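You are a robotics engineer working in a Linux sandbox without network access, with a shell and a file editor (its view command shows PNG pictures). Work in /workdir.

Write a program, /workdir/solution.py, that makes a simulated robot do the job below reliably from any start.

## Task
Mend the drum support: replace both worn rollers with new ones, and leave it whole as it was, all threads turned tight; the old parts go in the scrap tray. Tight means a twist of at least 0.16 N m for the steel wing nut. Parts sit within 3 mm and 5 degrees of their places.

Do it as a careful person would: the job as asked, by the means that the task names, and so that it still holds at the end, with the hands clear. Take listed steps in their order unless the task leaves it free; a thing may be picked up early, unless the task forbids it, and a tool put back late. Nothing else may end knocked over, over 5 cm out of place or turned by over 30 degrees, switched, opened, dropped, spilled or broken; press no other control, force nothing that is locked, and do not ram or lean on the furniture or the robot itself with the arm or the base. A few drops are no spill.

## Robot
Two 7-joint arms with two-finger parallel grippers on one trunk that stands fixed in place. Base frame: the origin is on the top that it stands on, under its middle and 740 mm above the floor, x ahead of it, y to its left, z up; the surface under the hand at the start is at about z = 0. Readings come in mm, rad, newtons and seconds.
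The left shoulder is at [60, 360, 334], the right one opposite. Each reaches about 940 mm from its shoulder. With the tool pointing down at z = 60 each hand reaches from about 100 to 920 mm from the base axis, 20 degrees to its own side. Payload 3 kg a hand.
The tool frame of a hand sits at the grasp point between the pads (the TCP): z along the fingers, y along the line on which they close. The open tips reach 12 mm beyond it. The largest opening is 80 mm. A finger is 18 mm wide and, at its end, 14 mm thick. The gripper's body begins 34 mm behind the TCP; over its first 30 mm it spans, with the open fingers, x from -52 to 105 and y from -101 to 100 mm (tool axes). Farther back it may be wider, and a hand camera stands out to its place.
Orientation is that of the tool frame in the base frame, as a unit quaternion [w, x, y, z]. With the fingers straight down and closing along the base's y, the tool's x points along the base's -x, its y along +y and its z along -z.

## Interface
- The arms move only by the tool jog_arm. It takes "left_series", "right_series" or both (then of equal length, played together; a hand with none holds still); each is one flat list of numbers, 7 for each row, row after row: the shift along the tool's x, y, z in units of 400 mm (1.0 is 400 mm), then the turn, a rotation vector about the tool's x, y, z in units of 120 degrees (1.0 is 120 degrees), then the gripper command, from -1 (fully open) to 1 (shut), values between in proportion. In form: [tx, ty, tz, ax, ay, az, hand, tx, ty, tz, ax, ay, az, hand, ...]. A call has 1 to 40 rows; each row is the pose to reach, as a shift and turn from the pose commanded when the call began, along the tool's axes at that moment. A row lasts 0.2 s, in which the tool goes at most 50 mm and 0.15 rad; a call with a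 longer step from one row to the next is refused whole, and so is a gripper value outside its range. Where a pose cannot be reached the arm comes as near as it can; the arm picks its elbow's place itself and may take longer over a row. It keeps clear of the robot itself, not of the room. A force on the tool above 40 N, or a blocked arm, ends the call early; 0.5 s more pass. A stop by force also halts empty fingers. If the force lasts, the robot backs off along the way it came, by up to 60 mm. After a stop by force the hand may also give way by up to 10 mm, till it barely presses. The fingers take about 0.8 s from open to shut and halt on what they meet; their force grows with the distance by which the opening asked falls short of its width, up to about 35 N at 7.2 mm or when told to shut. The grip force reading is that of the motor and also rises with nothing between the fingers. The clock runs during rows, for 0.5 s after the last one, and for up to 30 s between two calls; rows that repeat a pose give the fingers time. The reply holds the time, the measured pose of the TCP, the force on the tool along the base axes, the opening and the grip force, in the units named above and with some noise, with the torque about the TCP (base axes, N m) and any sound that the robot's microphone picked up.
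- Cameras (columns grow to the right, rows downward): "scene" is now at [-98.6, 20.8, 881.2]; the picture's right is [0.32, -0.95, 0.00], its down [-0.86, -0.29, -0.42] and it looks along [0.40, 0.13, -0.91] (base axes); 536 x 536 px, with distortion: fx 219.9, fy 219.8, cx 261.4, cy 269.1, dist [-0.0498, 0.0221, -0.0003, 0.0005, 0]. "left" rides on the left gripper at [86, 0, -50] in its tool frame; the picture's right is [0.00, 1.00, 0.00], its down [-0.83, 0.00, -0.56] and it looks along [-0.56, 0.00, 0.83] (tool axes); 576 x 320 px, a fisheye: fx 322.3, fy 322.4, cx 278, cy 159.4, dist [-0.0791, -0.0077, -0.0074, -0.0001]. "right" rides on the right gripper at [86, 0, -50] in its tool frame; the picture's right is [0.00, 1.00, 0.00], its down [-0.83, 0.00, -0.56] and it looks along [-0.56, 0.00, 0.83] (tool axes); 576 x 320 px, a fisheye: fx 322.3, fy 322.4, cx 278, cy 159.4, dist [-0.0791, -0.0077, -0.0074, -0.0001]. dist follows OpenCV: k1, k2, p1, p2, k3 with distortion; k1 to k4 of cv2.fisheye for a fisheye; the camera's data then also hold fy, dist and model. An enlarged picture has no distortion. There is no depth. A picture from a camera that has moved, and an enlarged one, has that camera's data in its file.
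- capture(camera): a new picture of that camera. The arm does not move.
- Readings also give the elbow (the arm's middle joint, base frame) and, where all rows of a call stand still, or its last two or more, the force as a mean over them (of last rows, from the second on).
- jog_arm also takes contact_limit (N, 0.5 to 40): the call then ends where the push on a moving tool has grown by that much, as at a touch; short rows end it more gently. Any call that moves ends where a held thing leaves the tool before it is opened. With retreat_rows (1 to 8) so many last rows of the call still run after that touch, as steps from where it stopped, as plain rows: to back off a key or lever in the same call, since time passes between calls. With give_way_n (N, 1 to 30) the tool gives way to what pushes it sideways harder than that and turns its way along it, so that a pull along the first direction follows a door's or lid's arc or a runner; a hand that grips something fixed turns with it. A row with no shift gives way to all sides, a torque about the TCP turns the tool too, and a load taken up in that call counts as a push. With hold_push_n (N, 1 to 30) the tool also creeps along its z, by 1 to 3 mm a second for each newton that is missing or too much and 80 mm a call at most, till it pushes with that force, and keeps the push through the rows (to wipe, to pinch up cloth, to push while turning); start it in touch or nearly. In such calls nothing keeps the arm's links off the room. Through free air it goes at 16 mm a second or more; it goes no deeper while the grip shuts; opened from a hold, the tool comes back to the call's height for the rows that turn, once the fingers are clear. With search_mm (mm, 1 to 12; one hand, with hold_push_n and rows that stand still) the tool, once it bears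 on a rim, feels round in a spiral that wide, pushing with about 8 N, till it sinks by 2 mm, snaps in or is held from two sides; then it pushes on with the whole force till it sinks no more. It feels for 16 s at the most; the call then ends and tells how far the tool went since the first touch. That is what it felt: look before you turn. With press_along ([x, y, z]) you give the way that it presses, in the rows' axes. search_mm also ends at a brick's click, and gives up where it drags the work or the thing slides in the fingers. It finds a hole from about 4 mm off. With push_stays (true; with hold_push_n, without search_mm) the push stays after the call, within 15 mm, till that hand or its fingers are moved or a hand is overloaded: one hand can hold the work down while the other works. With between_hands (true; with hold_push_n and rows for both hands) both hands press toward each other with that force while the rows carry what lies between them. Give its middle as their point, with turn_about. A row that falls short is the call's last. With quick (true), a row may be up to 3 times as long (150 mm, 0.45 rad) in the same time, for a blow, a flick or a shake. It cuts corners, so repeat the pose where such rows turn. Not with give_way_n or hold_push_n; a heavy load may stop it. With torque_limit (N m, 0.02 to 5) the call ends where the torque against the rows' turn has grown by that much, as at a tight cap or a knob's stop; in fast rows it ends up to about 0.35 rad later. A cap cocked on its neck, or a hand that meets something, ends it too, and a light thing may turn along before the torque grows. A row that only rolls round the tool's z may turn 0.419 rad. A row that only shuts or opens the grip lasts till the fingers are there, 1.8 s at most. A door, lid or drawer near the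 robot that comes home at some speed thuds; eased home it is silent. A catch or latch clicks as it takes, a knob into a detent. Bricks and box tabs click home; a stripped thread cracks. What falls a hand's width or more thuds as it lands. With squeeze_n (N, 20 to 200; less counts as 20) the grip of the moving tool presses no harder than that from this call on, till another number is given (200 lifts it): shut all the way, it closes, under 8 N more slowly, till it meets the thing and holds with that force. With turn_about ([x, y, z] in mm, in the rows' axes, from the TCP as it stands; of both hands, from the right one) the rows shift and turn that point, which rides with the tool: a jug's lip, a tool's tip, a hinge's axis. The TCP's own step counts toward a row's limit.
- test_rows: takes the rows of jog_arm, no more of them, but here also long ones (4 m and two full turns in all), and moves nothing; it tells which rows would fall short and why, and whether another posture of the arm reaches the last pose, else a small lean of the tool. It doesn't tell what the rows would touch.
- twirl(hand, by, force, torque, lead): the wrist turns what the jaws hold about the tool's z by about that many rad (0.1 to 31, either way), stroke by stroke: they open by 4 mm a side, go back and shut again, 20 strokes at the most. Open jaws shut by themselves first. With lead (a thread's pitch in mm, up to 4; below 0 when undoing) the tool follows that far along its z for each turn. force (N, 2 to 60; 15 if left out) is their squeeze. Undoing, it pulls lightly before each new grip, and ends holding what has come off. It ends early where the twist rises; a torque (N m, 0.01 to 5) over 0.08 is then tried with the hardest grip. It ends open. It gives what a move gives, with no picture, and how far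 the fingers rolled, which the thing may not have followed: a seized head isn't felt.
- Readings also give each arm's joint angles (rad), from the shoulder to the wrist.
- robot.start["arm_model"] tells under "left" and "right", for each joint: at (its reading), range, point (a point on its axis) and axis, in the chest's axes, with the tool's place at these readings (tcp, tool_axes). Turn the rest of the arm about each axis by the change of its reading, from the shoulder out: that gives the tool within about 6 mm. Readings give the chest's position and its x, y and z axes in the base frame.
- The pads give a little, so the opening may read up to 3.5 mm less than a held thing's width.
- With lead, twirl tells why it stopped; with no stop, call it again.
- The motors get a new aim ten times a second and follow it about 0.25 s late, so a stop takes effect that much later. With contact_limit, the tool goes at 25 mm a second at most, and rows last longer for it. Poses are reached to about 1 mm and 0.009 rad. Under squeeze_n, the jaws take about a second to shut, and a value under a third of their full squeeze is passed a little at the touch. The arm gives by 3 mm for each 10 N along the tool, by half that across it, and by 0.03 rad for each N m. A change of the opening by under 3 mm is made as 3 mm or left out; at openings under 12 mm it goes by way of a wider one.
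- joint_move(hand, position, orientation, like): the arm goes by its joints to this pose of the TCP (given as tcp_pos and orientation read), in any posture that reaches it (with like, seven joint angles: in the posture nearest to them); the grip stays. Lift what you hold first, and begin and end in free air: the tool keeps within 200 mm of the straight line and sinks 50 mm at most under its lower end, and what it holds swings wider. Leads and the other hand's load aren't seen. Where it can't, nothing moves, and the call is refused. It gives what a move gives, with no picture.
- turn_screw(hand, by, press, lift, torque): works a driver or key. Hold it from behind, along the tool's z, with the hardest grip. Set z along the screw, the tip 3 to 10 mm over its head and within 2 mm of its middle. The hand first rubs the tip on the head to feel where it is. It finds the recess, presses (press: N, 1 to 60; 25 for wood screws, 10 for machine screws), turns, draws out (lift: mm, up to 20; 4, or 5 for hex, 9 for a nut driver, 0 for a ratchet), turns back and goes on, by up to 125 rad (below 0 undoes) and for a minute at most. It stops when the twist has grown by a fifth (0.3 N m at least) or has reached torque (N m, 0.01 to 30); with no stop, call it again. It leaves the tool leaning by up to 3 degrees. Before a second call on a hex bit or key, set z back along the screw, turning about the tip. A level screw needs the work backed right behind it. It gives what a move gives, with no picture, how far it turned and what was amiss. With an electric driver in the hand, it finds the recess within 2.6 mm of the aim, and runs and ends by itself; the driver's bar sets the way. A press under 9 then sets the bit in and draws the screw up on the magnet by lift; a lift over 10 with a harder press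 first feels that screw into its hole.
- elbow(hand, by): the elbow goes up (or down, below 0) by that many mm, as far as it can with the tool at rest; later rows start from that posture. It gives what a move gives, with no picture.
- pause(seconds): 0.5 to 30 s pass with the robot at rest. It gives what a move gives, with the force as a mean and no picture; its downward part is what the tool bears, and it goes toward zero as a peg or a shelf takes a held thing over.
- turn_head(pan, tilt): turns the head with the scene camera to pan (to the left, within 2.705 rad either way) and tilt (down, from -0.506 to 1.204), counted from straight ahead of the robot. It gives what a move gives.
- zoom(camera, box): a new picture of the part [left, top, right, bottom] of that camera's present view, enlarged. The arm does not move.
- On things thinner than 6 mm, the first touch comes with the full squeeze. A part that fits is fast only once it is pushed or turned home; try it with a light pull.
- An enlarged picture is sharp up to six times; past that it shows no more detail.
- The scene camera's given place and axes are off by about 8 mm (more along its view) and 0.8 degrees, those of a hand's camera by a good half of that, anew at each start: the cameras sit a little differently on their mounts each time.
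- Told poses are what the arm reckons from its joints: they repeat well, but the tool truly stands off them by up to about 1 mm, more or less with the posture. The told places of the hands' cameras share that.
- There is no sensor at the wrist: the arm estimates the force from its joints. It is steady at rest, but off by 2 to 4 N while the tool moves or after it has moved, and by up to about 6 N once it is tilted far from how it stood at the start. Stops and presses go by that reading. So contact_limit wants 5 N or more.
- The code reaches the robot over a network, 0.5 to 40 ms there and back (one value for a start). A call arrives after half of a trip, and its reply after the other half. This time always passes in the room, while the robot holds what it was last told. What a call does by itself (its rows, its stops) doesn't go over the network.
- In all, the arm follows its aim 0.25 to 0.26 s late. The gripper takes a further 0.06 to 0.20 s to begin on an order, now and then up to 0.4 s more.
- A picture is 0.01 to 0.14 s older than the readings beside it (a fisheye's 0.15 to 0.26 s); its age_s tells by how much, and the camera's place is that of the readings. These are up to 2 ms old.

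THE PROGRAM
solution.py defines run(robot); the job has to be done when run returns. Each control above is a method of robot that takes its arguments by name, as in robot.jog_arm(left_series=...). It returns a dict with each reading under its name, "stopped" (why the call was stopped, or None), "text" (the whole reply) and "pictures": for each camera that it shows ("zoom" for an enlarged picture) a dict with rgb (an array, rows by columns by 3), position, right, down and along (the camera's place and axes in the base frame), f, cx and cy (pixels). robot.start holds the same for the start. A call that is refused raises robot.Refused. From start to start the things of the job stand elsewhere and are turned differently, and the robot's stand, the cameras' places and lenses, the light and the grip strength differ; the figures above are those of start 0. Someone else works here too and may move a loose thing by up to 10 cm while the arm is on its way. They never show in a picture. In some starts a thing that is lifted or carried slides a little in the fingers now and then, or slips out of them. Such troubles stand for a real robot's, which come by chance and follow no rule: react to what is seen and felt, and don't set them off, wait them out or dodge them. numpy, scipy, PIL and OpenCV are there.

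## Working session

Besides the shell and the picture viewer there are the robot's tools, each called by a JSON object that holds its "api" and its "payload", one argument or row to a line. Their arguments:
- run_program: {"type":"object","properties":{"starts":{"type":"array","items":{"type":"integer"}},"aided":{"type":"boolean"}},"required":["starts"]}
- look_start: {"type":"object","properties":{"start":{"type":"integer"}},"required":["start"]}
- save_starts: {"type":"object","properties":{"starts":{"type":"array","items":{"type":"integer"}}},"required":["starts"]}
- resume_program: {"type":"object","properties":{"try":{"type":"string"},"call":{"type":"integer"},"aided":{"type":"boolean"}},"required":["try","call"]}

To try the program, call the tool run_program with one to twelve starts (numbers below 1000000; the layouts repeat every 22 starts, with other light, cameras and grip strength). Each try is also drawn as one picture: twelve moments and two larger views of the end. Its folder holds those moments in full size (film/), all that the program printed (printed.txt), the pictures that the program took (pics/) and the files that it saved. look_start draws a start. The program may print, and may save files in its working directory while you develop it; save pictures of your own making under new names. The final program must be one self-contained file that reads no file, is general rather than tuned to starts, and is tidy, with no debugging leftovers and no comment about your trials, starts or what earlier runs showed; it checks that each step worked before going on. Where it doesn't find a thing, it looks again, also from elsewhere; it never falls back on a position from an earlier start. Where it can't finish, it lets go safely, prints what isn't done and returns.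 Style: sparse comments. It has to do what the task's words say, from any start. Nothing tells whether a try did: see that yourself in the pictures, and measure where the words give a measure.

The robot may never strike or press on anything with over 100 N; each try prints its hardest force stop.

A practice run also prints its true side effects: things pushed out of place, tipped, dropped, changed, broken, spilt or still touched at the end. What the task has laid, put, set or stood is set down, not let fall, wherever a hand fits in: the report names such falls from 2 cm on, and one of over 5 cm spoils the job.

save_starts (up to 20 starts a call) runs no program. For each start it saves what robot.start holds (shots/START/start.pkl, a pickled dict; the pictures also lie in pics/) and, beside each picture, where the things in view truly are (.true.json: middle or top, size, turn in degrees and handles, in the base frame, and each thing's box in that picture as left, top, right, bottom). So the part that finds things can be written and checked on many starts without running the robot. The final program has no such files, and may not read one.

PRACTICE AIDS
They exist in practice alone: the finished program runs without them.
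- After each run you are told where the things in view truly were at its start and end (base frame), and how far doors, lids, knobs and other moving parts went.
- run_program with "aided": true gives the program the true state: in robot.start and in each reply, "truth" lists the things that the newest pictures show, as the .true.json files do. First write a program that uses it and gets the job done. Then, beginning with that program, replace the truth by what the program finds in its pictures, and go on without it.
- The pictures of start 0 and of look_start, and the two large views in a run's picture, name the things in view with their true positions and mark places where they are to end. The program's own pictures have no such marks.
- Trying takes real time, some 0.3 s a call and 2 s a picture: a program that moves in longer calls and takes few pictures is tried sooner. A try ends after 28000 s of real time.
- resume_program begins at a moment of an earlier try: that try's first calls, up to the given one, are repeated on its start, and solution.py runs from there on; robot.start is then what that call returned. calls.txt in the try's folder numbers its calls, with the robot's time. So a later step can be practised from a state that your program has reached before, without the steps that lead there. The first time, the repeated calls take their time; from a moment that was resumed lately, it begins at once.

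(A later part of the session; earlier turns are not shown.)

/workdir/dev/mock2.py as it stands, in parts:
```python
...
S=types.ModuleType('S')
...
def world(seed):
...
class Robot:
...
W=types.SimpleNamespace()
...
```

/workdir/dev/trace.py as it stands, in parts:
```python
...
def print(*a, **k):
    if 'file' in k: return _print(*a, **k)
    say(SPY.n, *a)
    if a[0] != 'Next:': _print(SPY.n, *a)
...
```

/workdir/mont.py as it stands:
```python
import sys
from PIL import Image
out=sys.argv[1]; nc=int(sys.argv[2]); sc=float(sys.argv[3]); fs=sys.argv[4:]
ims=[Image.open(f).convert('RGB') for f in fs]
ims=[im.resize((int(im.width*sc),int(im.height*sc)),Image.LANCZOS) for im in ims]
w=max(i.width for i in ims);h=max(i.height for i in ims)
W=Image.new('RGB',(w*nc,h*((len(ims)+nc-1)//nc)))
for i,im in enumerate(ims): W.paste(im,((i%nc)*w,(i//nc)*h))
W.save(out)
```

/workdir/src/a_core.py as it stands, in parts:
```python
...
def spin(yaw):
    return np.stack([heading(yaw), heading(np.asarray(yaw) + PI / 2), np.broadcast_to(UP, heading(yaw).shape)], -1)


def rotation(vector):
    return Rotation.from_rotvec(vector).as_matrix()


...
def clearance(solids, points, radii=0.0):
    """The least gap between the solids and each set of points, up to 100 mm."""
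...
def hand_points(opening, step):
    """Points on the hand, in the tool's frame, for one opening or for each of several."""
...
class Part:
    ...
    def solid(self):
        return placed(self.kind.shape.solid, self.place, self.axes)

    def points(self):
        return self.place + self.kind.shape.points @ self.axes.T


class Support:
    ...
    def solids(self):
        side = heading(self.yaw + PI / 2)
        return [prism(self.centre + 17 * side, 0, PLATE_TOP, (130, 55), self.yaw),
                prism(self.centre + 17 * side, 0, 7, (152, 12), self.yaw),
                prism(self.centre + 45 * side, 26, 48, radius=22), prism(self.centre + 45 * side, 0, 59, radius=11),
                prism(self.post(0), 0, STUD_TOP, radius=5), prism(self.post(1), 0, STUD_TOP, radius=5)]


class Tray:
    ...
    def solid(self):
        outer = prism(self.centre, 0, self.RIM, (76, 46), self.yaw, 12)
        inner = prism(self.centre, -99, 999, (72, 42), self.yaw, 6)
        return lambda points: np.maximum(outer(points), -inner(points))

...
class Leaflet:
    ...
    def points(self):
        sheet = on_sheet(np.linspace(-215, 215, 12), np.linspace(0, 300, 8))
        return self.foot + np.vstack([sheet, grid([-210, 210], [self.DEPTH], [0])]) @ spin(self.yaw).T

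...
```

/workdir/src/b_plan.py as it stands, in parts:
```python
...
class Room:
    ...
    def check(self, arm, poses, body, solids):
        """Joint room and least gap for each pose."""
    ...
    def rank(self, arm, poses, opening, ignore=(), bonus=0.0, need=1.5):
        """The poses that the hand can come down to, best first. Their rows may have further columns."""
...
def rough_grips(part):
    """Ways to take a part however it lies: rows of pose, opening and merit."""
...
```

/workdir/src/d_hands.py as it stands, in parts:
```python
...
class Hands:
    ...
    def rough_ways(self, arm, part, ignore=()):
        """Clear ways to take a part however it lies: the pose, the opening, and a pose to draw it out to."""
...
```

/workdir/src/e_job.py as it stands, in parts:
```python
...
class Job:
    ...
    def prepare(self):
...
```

{"api": "run_program", "payload": {
  "starts": [308,309,310,311,312,313,314,315,316,317,318]
}}

```text
start 308: the program ran to its end; ended at 1286 s after 746 calls; force stops 0; side effects: none; picture: runs/047_start308/film.png
truly, at the start (base frame, mm): new roller middle [149.0, 72.0, 15.0], turned -81.0 degrees; spacer sleeve middle [407.0, 244.0, 67.0], turned -135.0 degrees; new roller middle [124.0, -123.0, 15.0], turned -153.0 degrees; spacer sleeve middle [279.0, 117.0, 67.0], turned -135.0 degrees; tie bar middle [343.0, 180.0, 86.0], turned -135.0 degrees; idler pulley middle [375.0, 148.0, 37.0], turned -135.0 degrees; steel wing nut middle [407.0, 244.0, 92.0], turned -135.0 degrees; steel wing nut middle [279.0, 117.0, 92.0], turned -135.0 degrees; pulley clip middle [375.0, 148.0, 52.0], turned -135.0 degrees; worn roller middle [407.0, 244.0, 43.0], turned -135.0 degrees; worn roller middle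 [279.0, 117.0, 43.0], turned -135.0 degrees; drum scrap top [457.0, 442.0, 4.0], turned -140.0 degrees; drum support leaflet middle [583.0, 77.0, 133.0], turned -117.0 degrees; scrap tray middle [457.0, 442.0, 18.0], turned -140.0 degrees
truly, at the end (base frame, mm): new roller middle [278.0, 117.0, 43.0], turned 7.0 degrees; spacer sleeve middle [406.0, 244.0, 67.0], turned -136.0 degrees; new roller middle [406.0, 243.0, 43.0], turned -148.0 degrees; spacer sleeve middle [280.0, 116.0, 67.0], turned -150.0 degrees; tie bar middle [343.0, 181.0, 86.0], turned -135.0 degrees; idler pulley middle [375.0, 148.0, 37.0], turned -135.0 degrees; steel wing nut middle [407.0, 244.0, 92.0], turned 43.0 degrees; steel wing nut middle [279.0, 117.0, 92.0], turned -137.0 degrees; pulley clip middle [375.0, 148.0, 52.0], turned -135.0 degrees; worn roller middle [430.0, 419.0, 19.0], turned -153.0 degrees; worn roller middle [480.0, 461.0, 19.0], turned 92.0 degrees; drum scrap top [458.0, 442.0, 4.0], turned -140.0 degrees
Next: take off the wing nut
Next: take off the wing nut
Next: take off the tie bar
Next: take off the sleeve
Next: take off the sleeve
Next: take off the worn roller
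Setback: the worn roller is slipping out of the left hand
Next: find the worn roller
Next: take off the worn roller
Next: take off the worn roller
Setback: the worn roller slipped out of the left hand
Next: find the worn roller
Next: take off the worn roller
Next: put the worn roller in the scrap tray
Next: put the worn roller in the scrap tray
Next: fit the new roller
Next: fit the new roller
Setback: the new roller slipped out of the left hand
Next: find the new roller
Next: fit the new roller
Setback: the new roller is slipping out of the left hand
Next: find the new roller
Next: fit the new roller
Next: fit the sleeve
Next: fit the sleeve
Next: fit the tie bar
Next: fit the wing nut
Next: fit the wing nut
Setback: the wing nut slipped out of the left hand
Next: find the wing nut
Next: fit the wing nut
Next: check the work
The drum support is mended.

start 309: the program ran to its end; ended at 938 s after 549 calls; force stops 0; side effects: none; picture: runs/047_start309/film.png
truly, at the start (base frame, mm): new roller middle [268.0, 304.0, 15.0], turned -107.0 degrees; spacer sleeve middle [407.0, 244.0, 67.0], turned -135.0 degrees; new roller middle [254.0, -62.0, 15.0], turned -57.0 degrees; spacer sleeve middle [279.0, 117.0, 67.0], turned -135.0 degrees; tie bar middle [343.0, 180.0, 86.0], turned -135.0 degrees; idler pulley middle [375.0, 148.0, 37.0], turned -135.0 degrees; steel wing nut middle [407.0, 244.0, 92.0], turned -135.0 degrees; steel wing nut middle [279.0, 117.0, 92.0], turned -135.0 degrees; pulley clip middle [375.0, 148.0, 52.0], turned -135.0 degrees; worn roller middle [407.0, 244.0, 43.0], turned -135.0 degrees; worn roller middle [279.0, 117.0, 43.0], turned -135.0 degrees; drum scrap top [654.0, 355.0, 4.0], turned -140.0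 degrees; drum support leaflet middle [570.0, 6.0, 133.0], turned -138.0 degrees; scrap tray middle [654.0, 355.0, 18.0], turned -140.0 degrees
truly, at the end (base frame, mm): new roller middle [407.0, 245.0, 43.0], turned -107.0 degrees; spacer sleeve middle [407.0, 245.0, 67.0], turned -135.0 degrees; new roller middle [279.0, 117.0, 43.0], turned -56.0 degrees; tie bar middle [343.0, 181.0, 86.0], turned -135.0 degrees; idler pulley middle [375.0, 148.0, 37.0], turned -135.0 degrees; steel wing nut middle [407.0, 244.0, 92.0], turned 44.0 degrees; steel wing nut middle [279.0, 117.0, 92.0], turned -136.0 degrees; pulley clip middle [375.0, 148.0, 52.0], turned -135.0 degrees; worn roller middle [627.0, 331.0, 19.0], turned -147.0 degrees; worn roller middle [676.0, 375.0, 19.0], turned -132.0 degrees; drum scrap top [655.0, 355.0, 4.0], turned -140.0 degrees
Next: take off the wing nut
Next: take off the wing nut
Next: take off the tie bar
Next: take off the sleeve
Next: take off the sleeve
Next: take off the worn roller
Next: take off the worn roller
Next: put the worn roller in the scrap tray
Next: put the worn roller in the scrap tray
Next: fit the new roller
Next: fit the new roller
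Next: fit the sleeve
Next: fit the sleeve
Next: fit the tie bar
Next: fit the wing nut
Next: fit the wing nut
Next: check the work
The drum support is mended.

start 310: the program ran to its end; ended at 953 s after 556 calls; force stops 0; side effects: none; picture: runs/047_start310/film.png
truly, at the start (base frame, mm): new roller middle [284.0, -68.0, 15.0], turned 16.0 degrees; spacer sleeve middle [407.0, 244.0, 67.0], turned -135.0 degrees; new roller middle [156.0, -51.0, 15.0], turned 126.0 degrees; spacer sleeve middle [279.0, 117.0, 67.0], turned -135.0 degrees; tie bar middle [343.0, 180.0, 86.0], turned -135.0 degrees; idler pulley middle [375.0, 148.0, 37.0], turned -135.0 degrees; steel wing nut middle [407.0, 244.0, 92.0], turned -135.0 degrees; steel wing nut middle [279.0, 117.0, 92.0], turned -135.0 degrees; pulley clip middle [375.0, 148.0, 52.0], turned -135.0 degrees; worn roller middle [407.0, 244.0, 43.0], turned -135.0 degrees; worn roller middle [279.0, 117.0, 43.0], turned -135.0 degrees; drum scrap top [557.0, 375.0, 4.0], turned -122.0 degrees; drum support leaflet middle [586.0, 54.0, 133.0], turned -134.0 degrees; scrap tray middle [557.0, 375.0, 18.0], turned -122.0 degrees
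truly, at the end (base frame, mm): new roller middle [406.0, 244.0, 43.0], turned 15.0 degrees; spacer sleeve middle [407.0, 244.0, 67.0], turned -98.0 degrees; new roller middle [279.0, 116.0, 43.0], turned 124.0 degrees; tie bar middle [343.0, 180.0, 86.0], turned -135.0 degrees; idler pulley middle [375.0, 148.0, 37.0], turned -135.0 degrees; steel wing nut middle [407.0, 244.0, 92.0], turned -136.0 degrees; steel wing nut middle [279.0, 117.0, 92.0], turned -137.0 degrees; pulley clip middle [375.0, 148.0, 52.0], turned -135.0 degrees; worn roller middle [575.0, 403.0, 19.0], turned -140.0 degrees; worn roller middle [541.0, 345.0, 19.0], turned 65.0 degrees; drum scrap top [558.0, 375.0, 4.0], turned -122.0 degrees
Next: take off the wing nut
Next: take off the wing nut
Next: take off the tie bar
Next: take off the sleeve
Next: take off the sleeve
Next: take off the worn roller
Next: take off the worn roller
Next: put the worn roller in the scrap tray
Next: put the worn roller in the scrap tray
Next: fit the new roller
Next: fit the new roller
Next: fit the sleeve
Next: fit the sleeve
Next: fit the tie bar
Next: fit the wing nut
Next: fit the wing nut
Next: check the work
The drum support is mended.

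start 311: the program ran to its end; ended at 947 s after 549 calls; force stops 0; side effects: none; picture: runs/047_start311/film.png
truly, at the start (base frame, mm): new roller middle [438.0, 52.0, 15.0], turned -83.0 degrees; spacer sleeve middle [407.0, 244.0, 67.0], turned -135.0 degrees; new roller middle [231.0, -90.0, 15.0], turned -159.0 degrees; spacer sleeve middle [279.0, 117.0, 67.0], turned -135.0 degrees; tie bar middle [343.0, 180.0, 86.0], turned -135.0 degrees; idler pulley middle [375.0, 148.0, 37.0], turned -135.0 degrees; steel wing nut middle [407.0, 244.0, 92.0], turned -135.0 degrees; steel wing nut middle [279.0, 117.0, 92.0], turned -135.0 degrees; pulley clip middle [375.0, 148.0, 52.0], turned -135.0 degrees; worn roller middle [407.0, 244.0, 43.0], turned -135.0 degrees; worn roller middle [279.0, 117.0, 43.0], turned -135.0 degrees; drum scrap top [593.0, 438.0, 4.0], turned -139.0 degrees; drum support leaflet middle [591.0, -35.0, 133.0], turned -135.0 degrees; scrap tray middle [593.0, 438.0, 18.0], turned -139.0 degrees
truly, at the end (base frame, mm): new roller middle [280.0, 117.0, 43.0], turned -128.0 degrees; spacer sleeve middle [406.0, 244.0, 67.0], turned -83.0 degrees; new roller middle [407.0, 245.0, 43.0], turned -159.0 degrees; spacer sleeve middle [280.0, 117.0, 67.0], turned -165.0 degrees; tie bar middle [344.0, 180.0, 86.0], turned -135.0 degrees; idler pulley middle [375.0, 148.0, 37.0], turned -135.0 degrees; steel wing nut middle [407.0, 244.0, 92.0], turned -136.0 degrees; steel wing nut middle [279.0, 117.0, 92.0], turned -154.0 degrees; pulley clip middle [375.0, 148.0, 52.0], turned -135.0 degrees; worn roller middle [567.0, 415.0, 19.0], turned -92.0 degrees; worn roller middle [615.0, 458.0, 19.0],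 turned -60.0 degrees; drum scrap top [594.0, 438.0, 4.0], turned -139.0 degrees
Next: take off the wing nut
Next: take off the wing nut
Next: take off the tie bar
Next: take off the sleeve
Next: take off the sleeve
Next: take off the worn roller
Next: take off the worn roller
Next: put the worn roller in the scrap tray
Next: put the worn roller in the scrap tray
Next: fit the new roller
Next: fit the new roller
Next: fit the sleeve
Next: fit the sleeve
Next: fit the tie bar
Next: fit the wing nut
Next: fit the wing nut
Next: check the work
The drum support is mended.

start 312: the program ran to its end; ended at 958 s after 547 calls; force stops 0; side effects: none; picture: runs/047_start312/film.png
truly, at the start (base frame, mm): new roller middle [189.0, 201.0, 15.0], turned 37.0 degrees; spacer sleeve middle [442.0, 279.0, 67.0], turned -135.0 degrees; new roller middle [172.0, 4.0, 15.0], turned -77.0 degrees; spacer sleeve middle [315.0, 152.0, 67.0], turned -135.0 degrees; tie bar middle [378.0, 216.0, 86.0], turned -135.0 degrees; idler pulley middle [410.0, 184.0, 37.0], turned -135.0 degrees; steel wing nut middle [442.0, 279.0, 92.0], turned -135.0 degrees; steel wing nut middle [315.0, 152.0, 92.0], turned -135.0 degrees; pulley clip middle [410.0, 184.0, 52.0], turned -135.0 degrees; worn roller middle [442.0, 279.0, 43.0], turned -135.0 degrees; worn roller middle [315.0, 152.0, 43.0], turned -135.0 degrees; drum scrap top [498.0, 437.0, 4.0], turned -102.0 degrees; drum support leaflet middle [530.0, -35.0, 133.0], turned -139.0 degrees; scrap tray middle [498.0, 437.0, 18.0], turned -102.0 degrees
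truly, at the end (base frame, mm): new roller middle [314.0, 151.0, 43.0], turned 37.0 degrees; spacer sleeve middle [441.0, 280.0, 67.0], turned 152.0 degrees; new roller middle [442.0, 279.0, 43.0], turned -76.0 degrees; spacer sleeve middle [314.0, 151.0, 67.0], turned -106.0 degrees; tie bar middle [379.0, 216.0, 86.0], turned -135.0 degrees; idler pulley middle [410.0, 184.0, 37.0], turned -135.0 degrees; steel wing nut middle [442.0, 279.0, 92.0], turned 44.0 degrees; steel wing nut middle [315.0, 152.0, 92.0], turned -137.0 degrees; pulley clip middle [410.0, 184.0, 52.0], turned -135.0 degrees; worn roller middle [492.0, 401.0, 19.0], turned -110.0 degrees; worn roller middle [504.0, 465.0, 19.0], turned 35.0 degrees; drum scrap top [499.0, 437.0, 4.0], turned -102.0 degrees
Next: take off the wing nut
Next: take off the wing nut
Next: take off the tie bar
Next: take off the sleeve
Next: take off the sleeve
Next: take off the worn roller
Next: take off the worn roller
Next: put the worn roller in the scrap tray
Next: put the worn roller in the scrap tray
Next: fit the new roller
Next: fit the new roller
Next: fit the sleeve
Next: fit the sleeve
Next: fit the tie bar
Next: fit the wing nut
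Next: fit the wing nut
Next: check the work
The drum support is mended.

start 313: the program ran to its end; ended at 996 s after 577 calls; force stops 0; side effects: none; picture: runs/047_start313/film.png
truly, at the start (base frame, mm): new roller middle [171.0, 253.0, 15.0], turned 57.0 degrees; spacer sleeve middle [407.0, 244.0, 67.0], turned -135.0 degrees; new roller middle [134.0, -14.0, 15.0], turned 23.0 degrees; spacer sleeve middle [279.0, 117.0, 67.0], turned -135.0 degrees; tie bar middle [343.0, 180.0, 86.0], turned -135.0 degrees; idler pulley middle [375.0, 148.0, 37.0], turned -135.0 degrees; steel wing nut middle [407.0, 244.0, 92.0], turned -135.0 degrees; steel wing nut middle [279.0, 117.0, 92.0], turned -135.0 degrees; pulley clip middle [375.0, 148.0, 52.0], turned -135.0 degrees; worn roller middle [407.0, 244.0, 43.0], turned -135.0 degrees; worn roller middle [279.0, 117.0, 43.0], turned -135.0 degrees; drum scrap top [583.0, 432.0, 4.0], turned -129.0 degrees; drum support leaflet middle [543.0, -1.0, 133.0], turned -133.0 degrees; scrap tray middle [583.0, 432.0, 18.0], turned -129.0 degrees
truly, at the end (base frame, mm): new roller middle [280.0, 117.0, 43.0], turned -18.0 degrees; spacer sleeve middle [406.0, 244.0, 67.0], turned -160.0 degrees; new roller middle [407.0, 244.0, 43.0], turned 23.0 degrees; spacer sleeve middle [280.0, 117.0, 67.0], turned -99.0 degrees; tie bar middle [343.0, 180.0, 86.0], turned -135.0 degrees; idler pulley middle [375.0, 148.0, 37.0], turned -135.0 degrees; steel wing nut middle [407.0, 244.0, 92.0], turned -136.0 degrees; steel wing nut middle [279.0, 117.0, 92.0], turned -138.0 degrees; pulley clip middle [375.0, 148.0, 52.0], turned -135.0 degrees; worn roller middle [562.0, 404.0, 19.0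], turned -120.0 degrees; worn roller middle [602.0, 455.0, 19.0], turned -42.0 degrees; drum scrap top [584.0, 432.0, 4.0], turned -129.0 degrees
Next: take off the wing nut
Next: take off the wing nut
Next: take off the tie bar
Next: take off the sleeve
Next: take off the sleeve
Next: take off the worn roller
Next: take off the worn roller
Next: put the worn roller in the scrap tray
Next: put the worn roller in the scrap tray
Next: fit the new roller
Next: fit the new roller
Next: fit the sleeve
Setback: the sleeve is not where it was
Next: find the sleeve
Next: fit the sleeve
Next: fit the sleeve
Next: fit the tie bar
Next: fit the wing nut
Next: fit the wing nut
Next: check the work
The drum support is mended.

start 314: the program ran to its end; ended at 1003 s after 582 calls; force stops 0; side effects: none; picture: runs/047_start314/film.png
truly, at the start (base frame, mm): new roller middle [264.0, 42.0, 15.0], turned 163.0 degrees; spacer sleeve middle [442.0, 279.0, 67.0], turned -135.0 degrees; new roller middle [215.0, 218.0, 15.0], turned -165.0 degrees; spacer sleeve middle [315.0, 152.0, 67.0], turned -135.0 degrees; tie bar middle [378.0, 216.0, 86.0], turned -135.0 degrees; idler pulley middle [410.0, 184.0, 37.0], turned -135.0 degrees; steel wing nut middle [442.0, 279.0, 92.0], turned -135.0 degrees; steel wing nut middle [315.0, 152.0, 92.0], turned -135.0 degrees; pulley clip middle [410.0, 184.0, 52.0], turned -135.0 degrees; worn roller middle [442.0, 279.0, 43.0], turned -135.0 degrees; worn roller middle [315.0, 152.0, 43.0], turned -135.0 degrees; drum scrap top [504.0, 491.0, 4.0], turned -138.0 degrees; drum support leaflet middle [674.0, 110.0, 133.0], turned -129.0 degrees; scrap tray middle [504.0, 491.0, 18.0], turned -138.0 degrees
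truly, at the end (base frame, mm): new roller middle [443.0, 279.0, 43.0], turned 162.0 degrees; new roller middle [315.0, 151.0, 43.0], turned -169.0 degrees; spacer sleeve middle [315.0, 151.0, 67.0], turned -128.0 degrees; tie bar middle [379.0, 216.0, 86.0], turned -135.0 degrees; idler pulley middle [410.0, 184.0, 37.0], turned -135.0 degrees; steel wing nut middle [442.0, 279.0, 92.0], turned 44.0 degrees; steel wing nut middle [315.0, 152.0, 92.0], turned -156.0 degrees; pulley clip middle [410.0, 184.0, 52.0], turned -135.0 degrees; worn roller middle [531.0, 513.0, 19.0], turned -87.0 degrees; worn roller middle [480.0, 467.0, 19.0], turned -133.0 degrees; drum scrap top [504.0, 491.0, 4.0], turned -138.0 degrees
Next: take off the wing nut
Next: take off the wing nut
Next: take off the tie bar
Next: take off the sleeve
Next: take off the sleeve
Next: take off the worn roller
Next: take off the worn roller
Next: put the worn roller in the scrap tray
Next: put the worn roller in the scrap tray
Next: fit the new roller
Next: fit the new roller
Setback: the new roller is not where it was
Next: find the new roller
Next: fit the new roller
Next: fit the sleeve
Next: fit the sleeve
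Next: fit the tie bar
Next: fit the wing nut
Next: fit the wing nut
Next: check the work
The drum support is mended.

start 315: the program ran to its end; ended at 731 s after 415 calls; force stops 0; side effects: none; picture: runs/047_start315/film.png
truly, at the start (base frame, mm): new roller middle [185.0, -38.0, 15.0], turned -175.0 degrees; spacer sleeve middle [407.0, 244.0, 67.0], turned -135.0 degrees; new roller middle [133.0, 59.0, 15.0], turned 107.0 degrees; spacer sleeve middle [279.0, 117.0, 67.0], turned -135.0 degrees; tie bar middle [343.0, 180.0, 86.0], turned -135.0 degrees; idler pulley middle [375.0, 148.0, 37.0], turned -135.0 degrees; steel wing nut middle [407.0, 244.0, 92.0], turned -135.0 degrees; steel wing nut middle [279.0, 117.0, 92.0], turned -135.0 degrees; pulley clip middle [375.0, 148.0, 52.0], turned -135.0 degrees; worn roller middle [407.0, 244.0, 43.0], turned -135.0 degrees; worn roller middle [279.0, 117.0, 43.0], turned -135.0 degrees; drum scrap top [595.0, 331.0, 4.0], turned -133.0 degrees; drum support leaflet middle [601.0, 19.0, 133.0], turned -123.0 degrees; scrap tray middle [595.0, 331.0, 18.0], turned -133.0 degrees
truly, at the end (base frame, mm): new roller middle [185.0, -38.0, 15.0], turned -175.0 degrees; spacer sleeve middle [439.0, 336.0, 9.0], turned -142.0 degrees; new roller middle [133.0, 59.0, 15.0], turned 107.0 degrees; spacer sleeve middle [519.0, 448.0, 9.0], turned 168.0 degrees; tie bar middle [407.0, 495.0, 10.0], turned -135.0 degrees; idler pulley middle [375.0, 148.0, 37.0], turned -135.0 degrees; steel wing nut middle [440.0, 406.0, 11.0], turned -99.0 degrees; steel wing nut middle [280.0, -80.0, 11.0], turned -61.0 degrees; pulley clip middle [375.0, 148.0, 52.0], turned -135.0 degrees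; worn roller middle [572.0, 304.0, 19.0], turned -83.0 degrees; worn roller middle [397.0, -134.0, 21.0], turned 0.0 degrees; drum scrap top [596.0, 331.0, 4.0], turned -133.0 degrees
Next: take off the wing nut
Setback: the wing nut slipped out of the left hand
Next: find the wing nut
Next: stand the wing nut on the table
Next: stand the wing nut on the table
Next: take off the wing nut
Next: take off the tie bar
Next: take off the sleeve
Next: take off the sleeve
Next: take off the worn roller
Setback: the worn roller is slipping out of the left hand
Next: find the worn roller
Next: take off the worn roller
Next: take off the worn roller
Next: put the worn roller in the scrap tray
Next: put the worn roller in the scrap tray
Setback: the worn roller slipped out of the left hand
Next: find the worn roller
Next: stand the worn roller on the table
Stopped: no hand can get at the worn roller.
Not done: stand the worn roller on the table; put the worn roller in the scrap tray; fit the new roller; fit the new roller; fit the sleeve; fit the sleeve; fit the tie bar; fit the wing nut; fit the wing nut; check the work

start 316: the program ran to its end; ended at 981 s after 574 calls; force stops 0; side effects: none; picture: runs/047_start316/film.png
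truly, at the start (base frame, mm): new roller middle [166.0, -109.0, 15.0], turned 11.0 degrees; spacer sleeve middle [407.0, 244.0, 67.0], turned -135.0 degrees; new roller middle [144.0, 132.0, 15.0], turned -132.0 degrees; spacer sleeve middle [279.0, 117.0, 67.0], turned -135.0 degrees; tie bar middle [343.0, 180.0, 86.0], turned -135.0 degrees; idler pulley middle [375.0, 148.0, 37.0], turned -135.0 degrees; steel wing nut middle [407.0, 244.0, 92.0], turned -135.0 degrees; steel wing nut middle [279.0, 117.0, 92.0], turned -135.0 degrees; pulley clip middle [375.0, 148.0, 52.0], turned -135.0 degrees; worn roller middle [407.0, 244.0, 43.0], turned -135.0 degrees; worn roller middle [279.0, 117.0, 43.0], turned -135.0 degrees; drum scrap top [533.0, 409.0, 4.0], turned -170.0 degrees; drum support leaflet middle [519.0, -18.0, 133.0], turned -152.0 degrees; scrap tray middle [533.0, 409.0, 18.0], turned -170.0 degrees
truly, at the end (base frame, mm): new roller middle [279.0, 116.0, 43.0], turned 11.0 degrees; new roller middle [407.0, 243.0, 43.0], turned -132.0 degrees; tie bar middle [343.0, 179.0, 86.0], turned -135.0 degrees; idler pulley middle [375.0, 148.0, 37.0], turned -135.0 degrees; steel wing nut middle [407.0, 244.0, 92.0], turned -136.0 degrees; steel wing nut middle [279.0, 117.0, 92.0], turned -136.0 degrees; pulley clip middle [375.0, 148.0, 52.0], turned -135.0 degrees; worn roller middle [567.0, 414.0, 19.0], turned -40.0 degrees; worn roller middle [504.0, 404.0, 19.0], turned -139.0 degrees; drum scrap top [533.0, 409.0, 4.0], turned -170.0 degrees
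Next: take off the wing nut
Next: take off the wing nut
Next: take off the tie bar
Next: take off the sleeve
Next: take off the sleeve
Next: take off the worn roller
Next: take off the worn roller
Next: put the worn roller in the scrap tray
Next: put the worn roller in the scrap tray
Setback: the worn roller is not where it was
Next: find the worn roller
Next: put the worn roller in the scrap tray
Next: fit the new roller
Next: fit the new roller
Next: fit the sleeve
Next: fit the sleeve
Next: fit the tie bar
Next: fit the wing nut
Next: fit the wing nut
Next: check the work
The drum support is mended.

start 317: the program ran to its end; ended at 990 s after 579 calls; force stops 0; side effects: none; picture: runs/047_start317/film.png
truly, at the start (base frame, mm): new roller middle [161.0, 80.0, 15.0], turned -93.0 degrees; spacer sleeve middle [407.0, 244.0, 67.0], turned -135.0 degrees; new roller middle [137.0, -27.0, 15.0], turned -41.0 degrees; spacer sleeve middle [279.0, 117.0, 67.0], turned -135.0 degrees; tie bar middle [343.0, 180.0, 86.0], turned -135.0 degrees; idler pulley middle [375.0, 148.0, 37.0], turned -135.0 degrees; steel wing nut middle [407.0, 244.0, 92.0], turned -135.0 degrees; steel wing nut middle [279.0, 117.0, 92.0], turned -135.0 degrees; pulley clip middle [375.0, 148.0, 52.0], turned -135.0 degrees; worn roller middle [407.0, 244.0, 43.0], turned -135.0 degrees; worn roller middle [279.0, 117.0, 43.0], turned -135.0 degrees; drum scrap top [423.0, 441.0, 4.0], turned -114.0 degrees; drum support leaflet middle [580.0, 63.0, 133.0], turned -122.0 degrees; scrap tray middle [423.0, 441.0, 18.0], turned -114.0 degrees
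truly, at the end (base frame, mm): new roller middle [280.0, 117.0, 43.0], turned -93.0 degrees; spacer sleeve middle [406.0, 244.0, 67.0], turned 165.0 degrees; new roller middle [406.0, 244.0, 43.0], turned -40.0 degrees; tie bar middle [342.0, 180.0, 86.0], turned -135.0 degrees; idler pulley middle [375.0, 148.0, 37.0], turned -135.0 degrees; steel wing nut middle [407.0, 244.0, 92.0], turned -137.0 degrees; steel wing nut middle [279.0, 117.0, 92.0], turned -156.0 degrees; pulley clip middle [375.0, 148.0, 52.0], turned -135.0 degrees; worn roller middle [438.0, 472.0, 19.0], turned 142.0 degrees; worn roller middle [410.0, 413.0, 19.0], turned 18.0 degrees; drum scrap top [423.0, 441.0, 4.0], turned -114.0 degrees
Next: take off the wing nut
Next: take off the wing nut
Next: take off the tie bar
Next: take off the sleeve
Next: take off the sleeve
Next: take off the worn roller
Next: take off the worn roller
Next: put the worn roller in the scrap tray
Next: put the worn roller in the scrap tray
Next: fit the new roller
Setback: the new roller is not where it was
Next: find the new roller
Next: fit the new roller
Next: fit the new roller
Next: fit the sleeve
Next: fit the sleeve
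Next: fit the tie bar
Next: fit the wing nut
Next: fit the wing nut
Next: check the work
The drum support is mended.

start 318: the program ran to its end; ended at 956 s after 547 calls; force stops 0; side effects: none; picture: runs/047_start318/film.png
truly, at the start (base frame, mm): new roller middle [376.0, 27.0, 15.0], turned 106.0 degrees; spacer sleeve middle [407.0, 244.0, 67.0], turned -135.0 degrees; new roller middle [103.0, 143.0, 15.0], turned -107.0 degrees; spacer sleeve middle [279.0, 117.0, 67.0], turned -135.0 degrees; tie bar middle [343.0, 180.0, 86.0], turned -135.0 degrees; idler pulley middle [375.0, 148.0, 37.0], turned -135.0 degrees; steel wing nut middle [407.0, 244.0, 92.0], turned -135.0 degrees; steel wing nut middle [279.0, 117.0, 92.0], turned -135.0 degrees; pulley clip middle [375.0, 148.0, 52.0], turned -135.0 degrees; worn roller middle [407.0, 244.0, 43.0], turned -135.0 degrees; worn roller middle [279.0, 117.0, 43.0], turned -135.0 degrees; drum scrap top [438.0, 424.0, 4.0], turned -135.0 degrees; drum support leaflet middle [611.0, -7.0, 133.0], turned -127.0 degrees; scrap tray middle [438.0, 424.0, 18.0], turned -135.0 degrees
truly, at the end (base frame, mm): new roller middle [279.0, 116.0, 43.0], turned 106.0 degrees; spacer sleeve middle [407.0, 245.0, 67.0], turned 180.0 degrees; new roller middle [407.0, 243.0, 43.0], turned -107.0 degrees; spacer sleeve middle [280.0, 117.0, 67.0], turned -165.0 degrees; tie bar middle [343.0, 181.0, 86.0], turned -135.0 degrees; idler pulley middle [375.0, 148.0, 37.0], turned -135.0 degrees; steel wing nut middle [407.0, 244.0, 92.0], turned -137.0 degrees; steel wing nut middle [279.0, 117.0, 92.0], turned -136.0 degrees; pulley clip middle [375.0, 148.0, 52.0], turned -135.0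 degrees; worn roller middle [464.0, 449.0, 19.0], turned -87.0 degrees; worn roller middle [417.0, 403.0, 19.0], turned -128.0 degrees; drum scrap top [438.0, 424.0, 4.0], turned -135.0 degrees
Next: take off the wing nut
Next: take off the wing nut
Next: take off the tie bar
Next: take off the sleeve
Next: take off the sleeve
Next: take off the worn roller
Next: take off the worn roller
Next: put the worn roller in the scrap tray
Next: put the worn roller in the scrap tray
Next: fit the new roller
Next: fit the new roller
Next: fit the sleeve
Next: fit the sleeve
Next: fit the tie bar
Next: fit the wing nut
Next: fit the wing nut
Next: check the work
The drum support is mended.
```

```bash
cd /workdir; ls runs/047_start315/pics/*.png | tail -14; tail -50 runs/047_start315/calls.txt | cut -c1-170
```

```text
runs/047_start315/pics/387_left.png
runs/047_start315/pics/403_left.png
runs/047_start315/pics/412_zoom.png
runs/047_start315/pics/414_zoom.png
runs/047_start315/pics/422_left.png
runs/047_start315/pics/423_zoom.png
runs/047_start315/pics/433_zoom.png
runs/047_start315/pics/435_zoom.png
runs/047_start315/pics/443_left.png
runs/047_start315/pics/446_left.png
runs/047_start315/pics/451_left.png
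runs/047_start315/pics/454_zoom.png
runs/047_start315/pics/459_zoom.png
runs/047_start315/pics/462_zoom.png
366 644.4 s jog_arm
367 644.4 s zoom
368 645.9 s jog_arm
369 648.4 s jog_arm
370 650.0 s jog_arm
371 652.3 s jog_arm
372 653.4 s elbow
373 653.4 s test_rows
374 656.7 s jog_arm
375 656.7 s capture
376 656.9 s zoom
377 658.5 s jog_arm
378 663.3 s jog_arm
379 664.2 s jog_arm
380 665.3 s jog_arm
381 666.4 s jog_arm
382 667.5 s elbow
383 667.6 s test_rows
384 671.9 s jog_arm
385 671.9 s zoom
386 674.0 s jog_arm
387 674.1 s zoom
388 675.6 s jog_arm
389 678.1 s jog_arm
390 679.7 s jog_arm
391 682.1 s jog_arm
392 683.5 s elbow
393 683.5 s test_rows
394 685.0 s jog_arm
395 685.0 s capture
396 685.2 s test_rows
397 690.2 s jog_arm
398 690.2 s capture
399 690.3 s test_rows
400 695.9 s jog_arm
401 699.0 s jog_arm
402 699.0 s capture
403 702.0 s test_rows
404 703.9 s jog_arm
405 703.9 s zoom
406 704.8 s elbow
407 705.2 s test_rows
408 710.8 s jog_arm
409 713.5 s jog_arm
410 713.5 s zoom
411 713.8 s test_rows
412 718.1 s jog_arm
413 718.1 s zoom
414 725.5 s test_rows
415 730.8 s jog_arm
```

View /workdir/runs/047_start315/film.png

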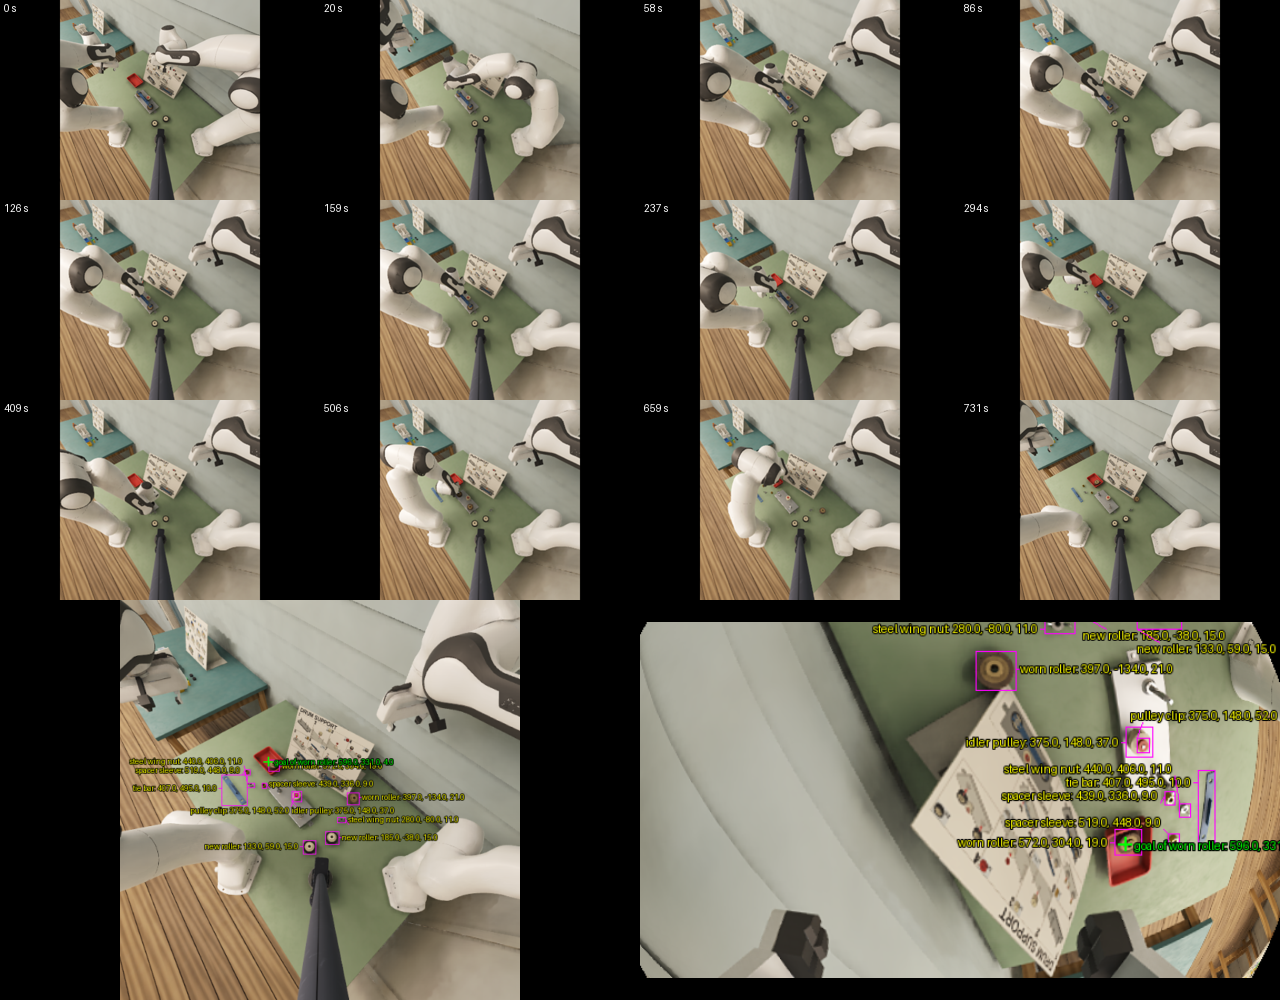

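```bash
cd /workdir; python mont.py /tmp/m.png 3 0.8 runs/047_start315/pics/{443_left,446_left,451_left,454_zoom,459_zoom,462_zoom}.png; cat dev/surv.py | head -40; cat dev/lg2.py | head -60
```

```text
import sys,glob,pickle,time; sys.path.insert(0,'/workdir/dev')
from pv import *
S=module(['a_core','c_view','c_tint']); np.set_printoptions(suppress=True,linewidth=200)
PI=np.pi
for i in map(int,sys.argv[1:]):
    st=pickle.load(open(f'shots/{i}/start.pkl','rb')); T=json.load(open(f'shots/{i}/pics/000_scene.true.json'))['things']
    t0=time.time()
    v=S.View(st['pictures']['scene']); v.table=S.table_colour(v.rgb); V=[v]
    G=S.table_top(V); P=G[:,:3]*(1,1,0); P=(P[:,None]+S.grid([0,8],[0,8],[0])).reshape(-1,3)
    g=lambda n:[t for t in T if t['name']==n]
    sc,c,y=S.locate(V,S.SUPPORT_SWATCHES,P,np.arange(0,2*PI,PI/30))
    b=g('tie bar')[0]; d=(c-b['centre'])*(1,1,0); idl=g('idler pulley')
    o=f"{i} sup {sc:.2f} {d[:2].round()} {np.degrees(S.wrap(y-np.radians(b['yaw']),PI)):.1f} {'ok' if not idl or S.heading(y+PI/2)@(np.array(idl[0]['centre'])-b['centre'])>0 else 'FLIP'}"
    sc,c,y=S.locate(V,S.TRAY_SWATCHES,P,np.arange(0,PI,PI/30))
    b=g('scrap tray'); o+=f" | tray {sc:.2f} "+(f"{(c-d-b[0]['centre'])[:2].round()} {np.degrees(S.wrap(y-np.radians(b[0]['yaw']),PI)):.1f}" if b else '')
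    Q=P
    for k in range(3):
        sc,c,y=S.locate(V,S.ROLLER_SWATCHES,Q,[0]); Q=Q[S.flat_distance(Q,c)>50]
        b=min(g('new roller'),key=lambda t:S.flat_distance(t['centre'],c)); o+=f" | r {sc:.2f} "+(f"{(c-d-b['centre'])[:2].round()}" if k<2 else '')
    Q=G[:,:3]*(1,1,0)
    sc,c,y=S.locate(V,S.LEAFLET_SWATCHES,Q[(G[:,2]<1)&(G[:,3]>30)],np.arange(-PI,0,PI/30))
    b=g('drum support leaflet')[0]; yaw=np.radians(b['yaw']); cc=np.array(b['centre'])
    if S.heading(yaw+PI/2)@cc<0: yaw+=PI
    o+=f" | leaf {sc:.2f} {((c-d-cc)@S.spin(yaw)+(0,96.5,0))[:2].round()} {np.degrees(S.wrap(y-yaw)):.1f}"
    print(o,round(time.time()-t0,1))
import json,glob,sys,numpy as np
def entries(run):
    L=json.load(open(f'{run}/log.json'))
    P=[p for p in sorted(glob.glob(f'{run}/pics/*.png'),key=lambda p:int(p.split('/')[-1].split('_')[0])) if not p.split('/')[-1].startswith('000_')]
    for l,p in zip(L,P): l['png']=p
    return L
def pic(run,n): return [l for l in entries(run) if l['n']==n][0]
if __name__=='__main__':
    print(' '.join(pic(sys.argv[1],int(n))['png'] for n in sys.argv[2:]))
```

View /tmp/m.png

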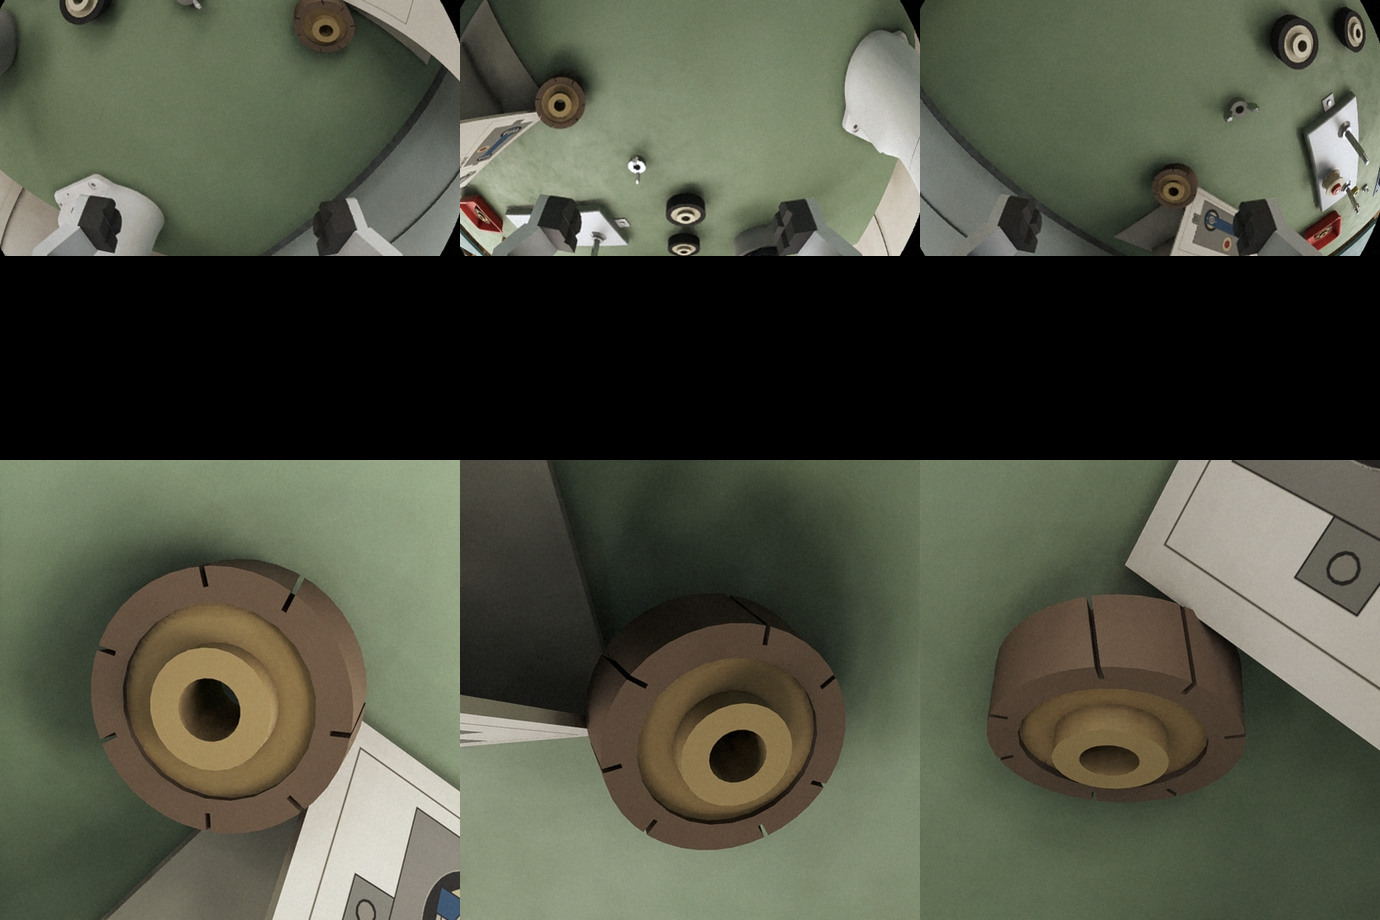

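```bash
cd /workdir; cat > dev/p20.py <<'EOF'
import sys; sys.path.insert(0,'/workdir/dev')
from mock2 import *
def setup(seed):
    base,W.su,W.tr,W.le,W.new,W.ground,W.rng=world(seed); W.robot=Robot(base); W.drops=0; W.chance=0; W.most=0; W.true={}; W.last=None
    W.job=job=S.Job(W.robot); job.prepare(); return job
if __name__=='__main__':
    job=setup(7); room=job.room
    room.parts=[job.worn[0]]; p=job.worn[0]; p.post=None
    le=room.leaflet; print(le.foot,le.yaw,(np.array([397,-134,0])-le.foot)@S.spin(le.yaw))
    for ang in (0,0.3,-0.3):
        p.axes=S.spin(le.yaw+ang)@S.rotation([0,0.45,0]); p.place=np.array([397,-134,21])-p.axes@p.kind.shape.middle
        print('gap',S.clearance([le.solid()],p.points()),p.points()[:,2].min())
        rows=S.rough_grips(p)
        for arm in room.arms:
            r,g=room.check(arm,rows,S.hand_points(rows[:,5],9),room.solids())
            print(arm.name,len(rows),(r>0.06).sum(),np.sort(g[r>.06])[-5:].round(1),len(room.rank(arm,rows,rows[:,5],(),rows[:,6])),len(list(job.hands.rough_ways(arm,p))))
EOF
python dev/p20.py; python dev/surv.py 0 1 2 3 4 5 6 7 8 9 10 11 12 13 14 15 16 17 18 19 20 21 | sed 's/.*| leaf/leaf/'
```

```text
[520.06829019  71.55766688   0.        ] -2.1467549799530254 [239.42296004   8.7409765    0.        ]
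gap -10.48304937450962 -0.584487505619034
left 800 440 [8.7 8.8 9.  9.5 9.6] 30 0
right 800 428 [5.6 7.4 8.  9.  9.5] 12 0
gap -10.653571800493637 -0.584487505619034
left 780 444 [8.1 8.2 8.2 8.3 9. ] 30 0
right 780 432 [5.4 5.5 8.  8.1 8.2] 13 0
gap -10.42580590302731 -0.584487505619034
left 800 440 [8.8 9.5 9.5 9.5 9.6] 29 0
right 800 428 [5.5 7.9 8.2 8.6 8.7] 15 0
leaf 0.94 [0. 5.] 1.4 1.1
leaf 0.93 [-0.  6.] 0.2 0.9
leaf 0.93 [4. 4.] 1.0 0.9
leaf 0.92 [-4.  9.] 1.6 0.9
leaf 0.95 [-1.  3.] 0.2 1.0
leaf 0.96 [3. 2.] -0.1 0.9
leaf 0.93 [2. 4.] -0.1 1.0
leaf 0.92 [5. 8.] 0.4 0.9
leaf 0.93 [-3.  5.] -0.3 0.9
leaf 0.96 [4. 7.] 0.1 0.9
leaf 0.94 [2. 7.] 0.8 1.1
leaf 0.94 [5. 6.] -0.1 0.9
leaf 0.93 [-0.  6.] -0.8 0.9
leaf 0.93 [-3.  7.] 0.8 1.0
leaf 0.99 [-1.  4.] 0.4 0.9
leaf 0.92 [-0.  8.] 0.6 1.0
leaf 0.94 [-1.  4.] 1.4 0.8
leaf 0.92 [-10.   8.] -0.8 0.9
leaf 0.95 [2. 5.] 0.4 0.9
leaf 0.98 [-1.  4.] 1.1 0.9
leaf 0.93 [3. 5.] -0.6 1.0
leaf 0.94 [-5.  4.] -1.3 0.9
```

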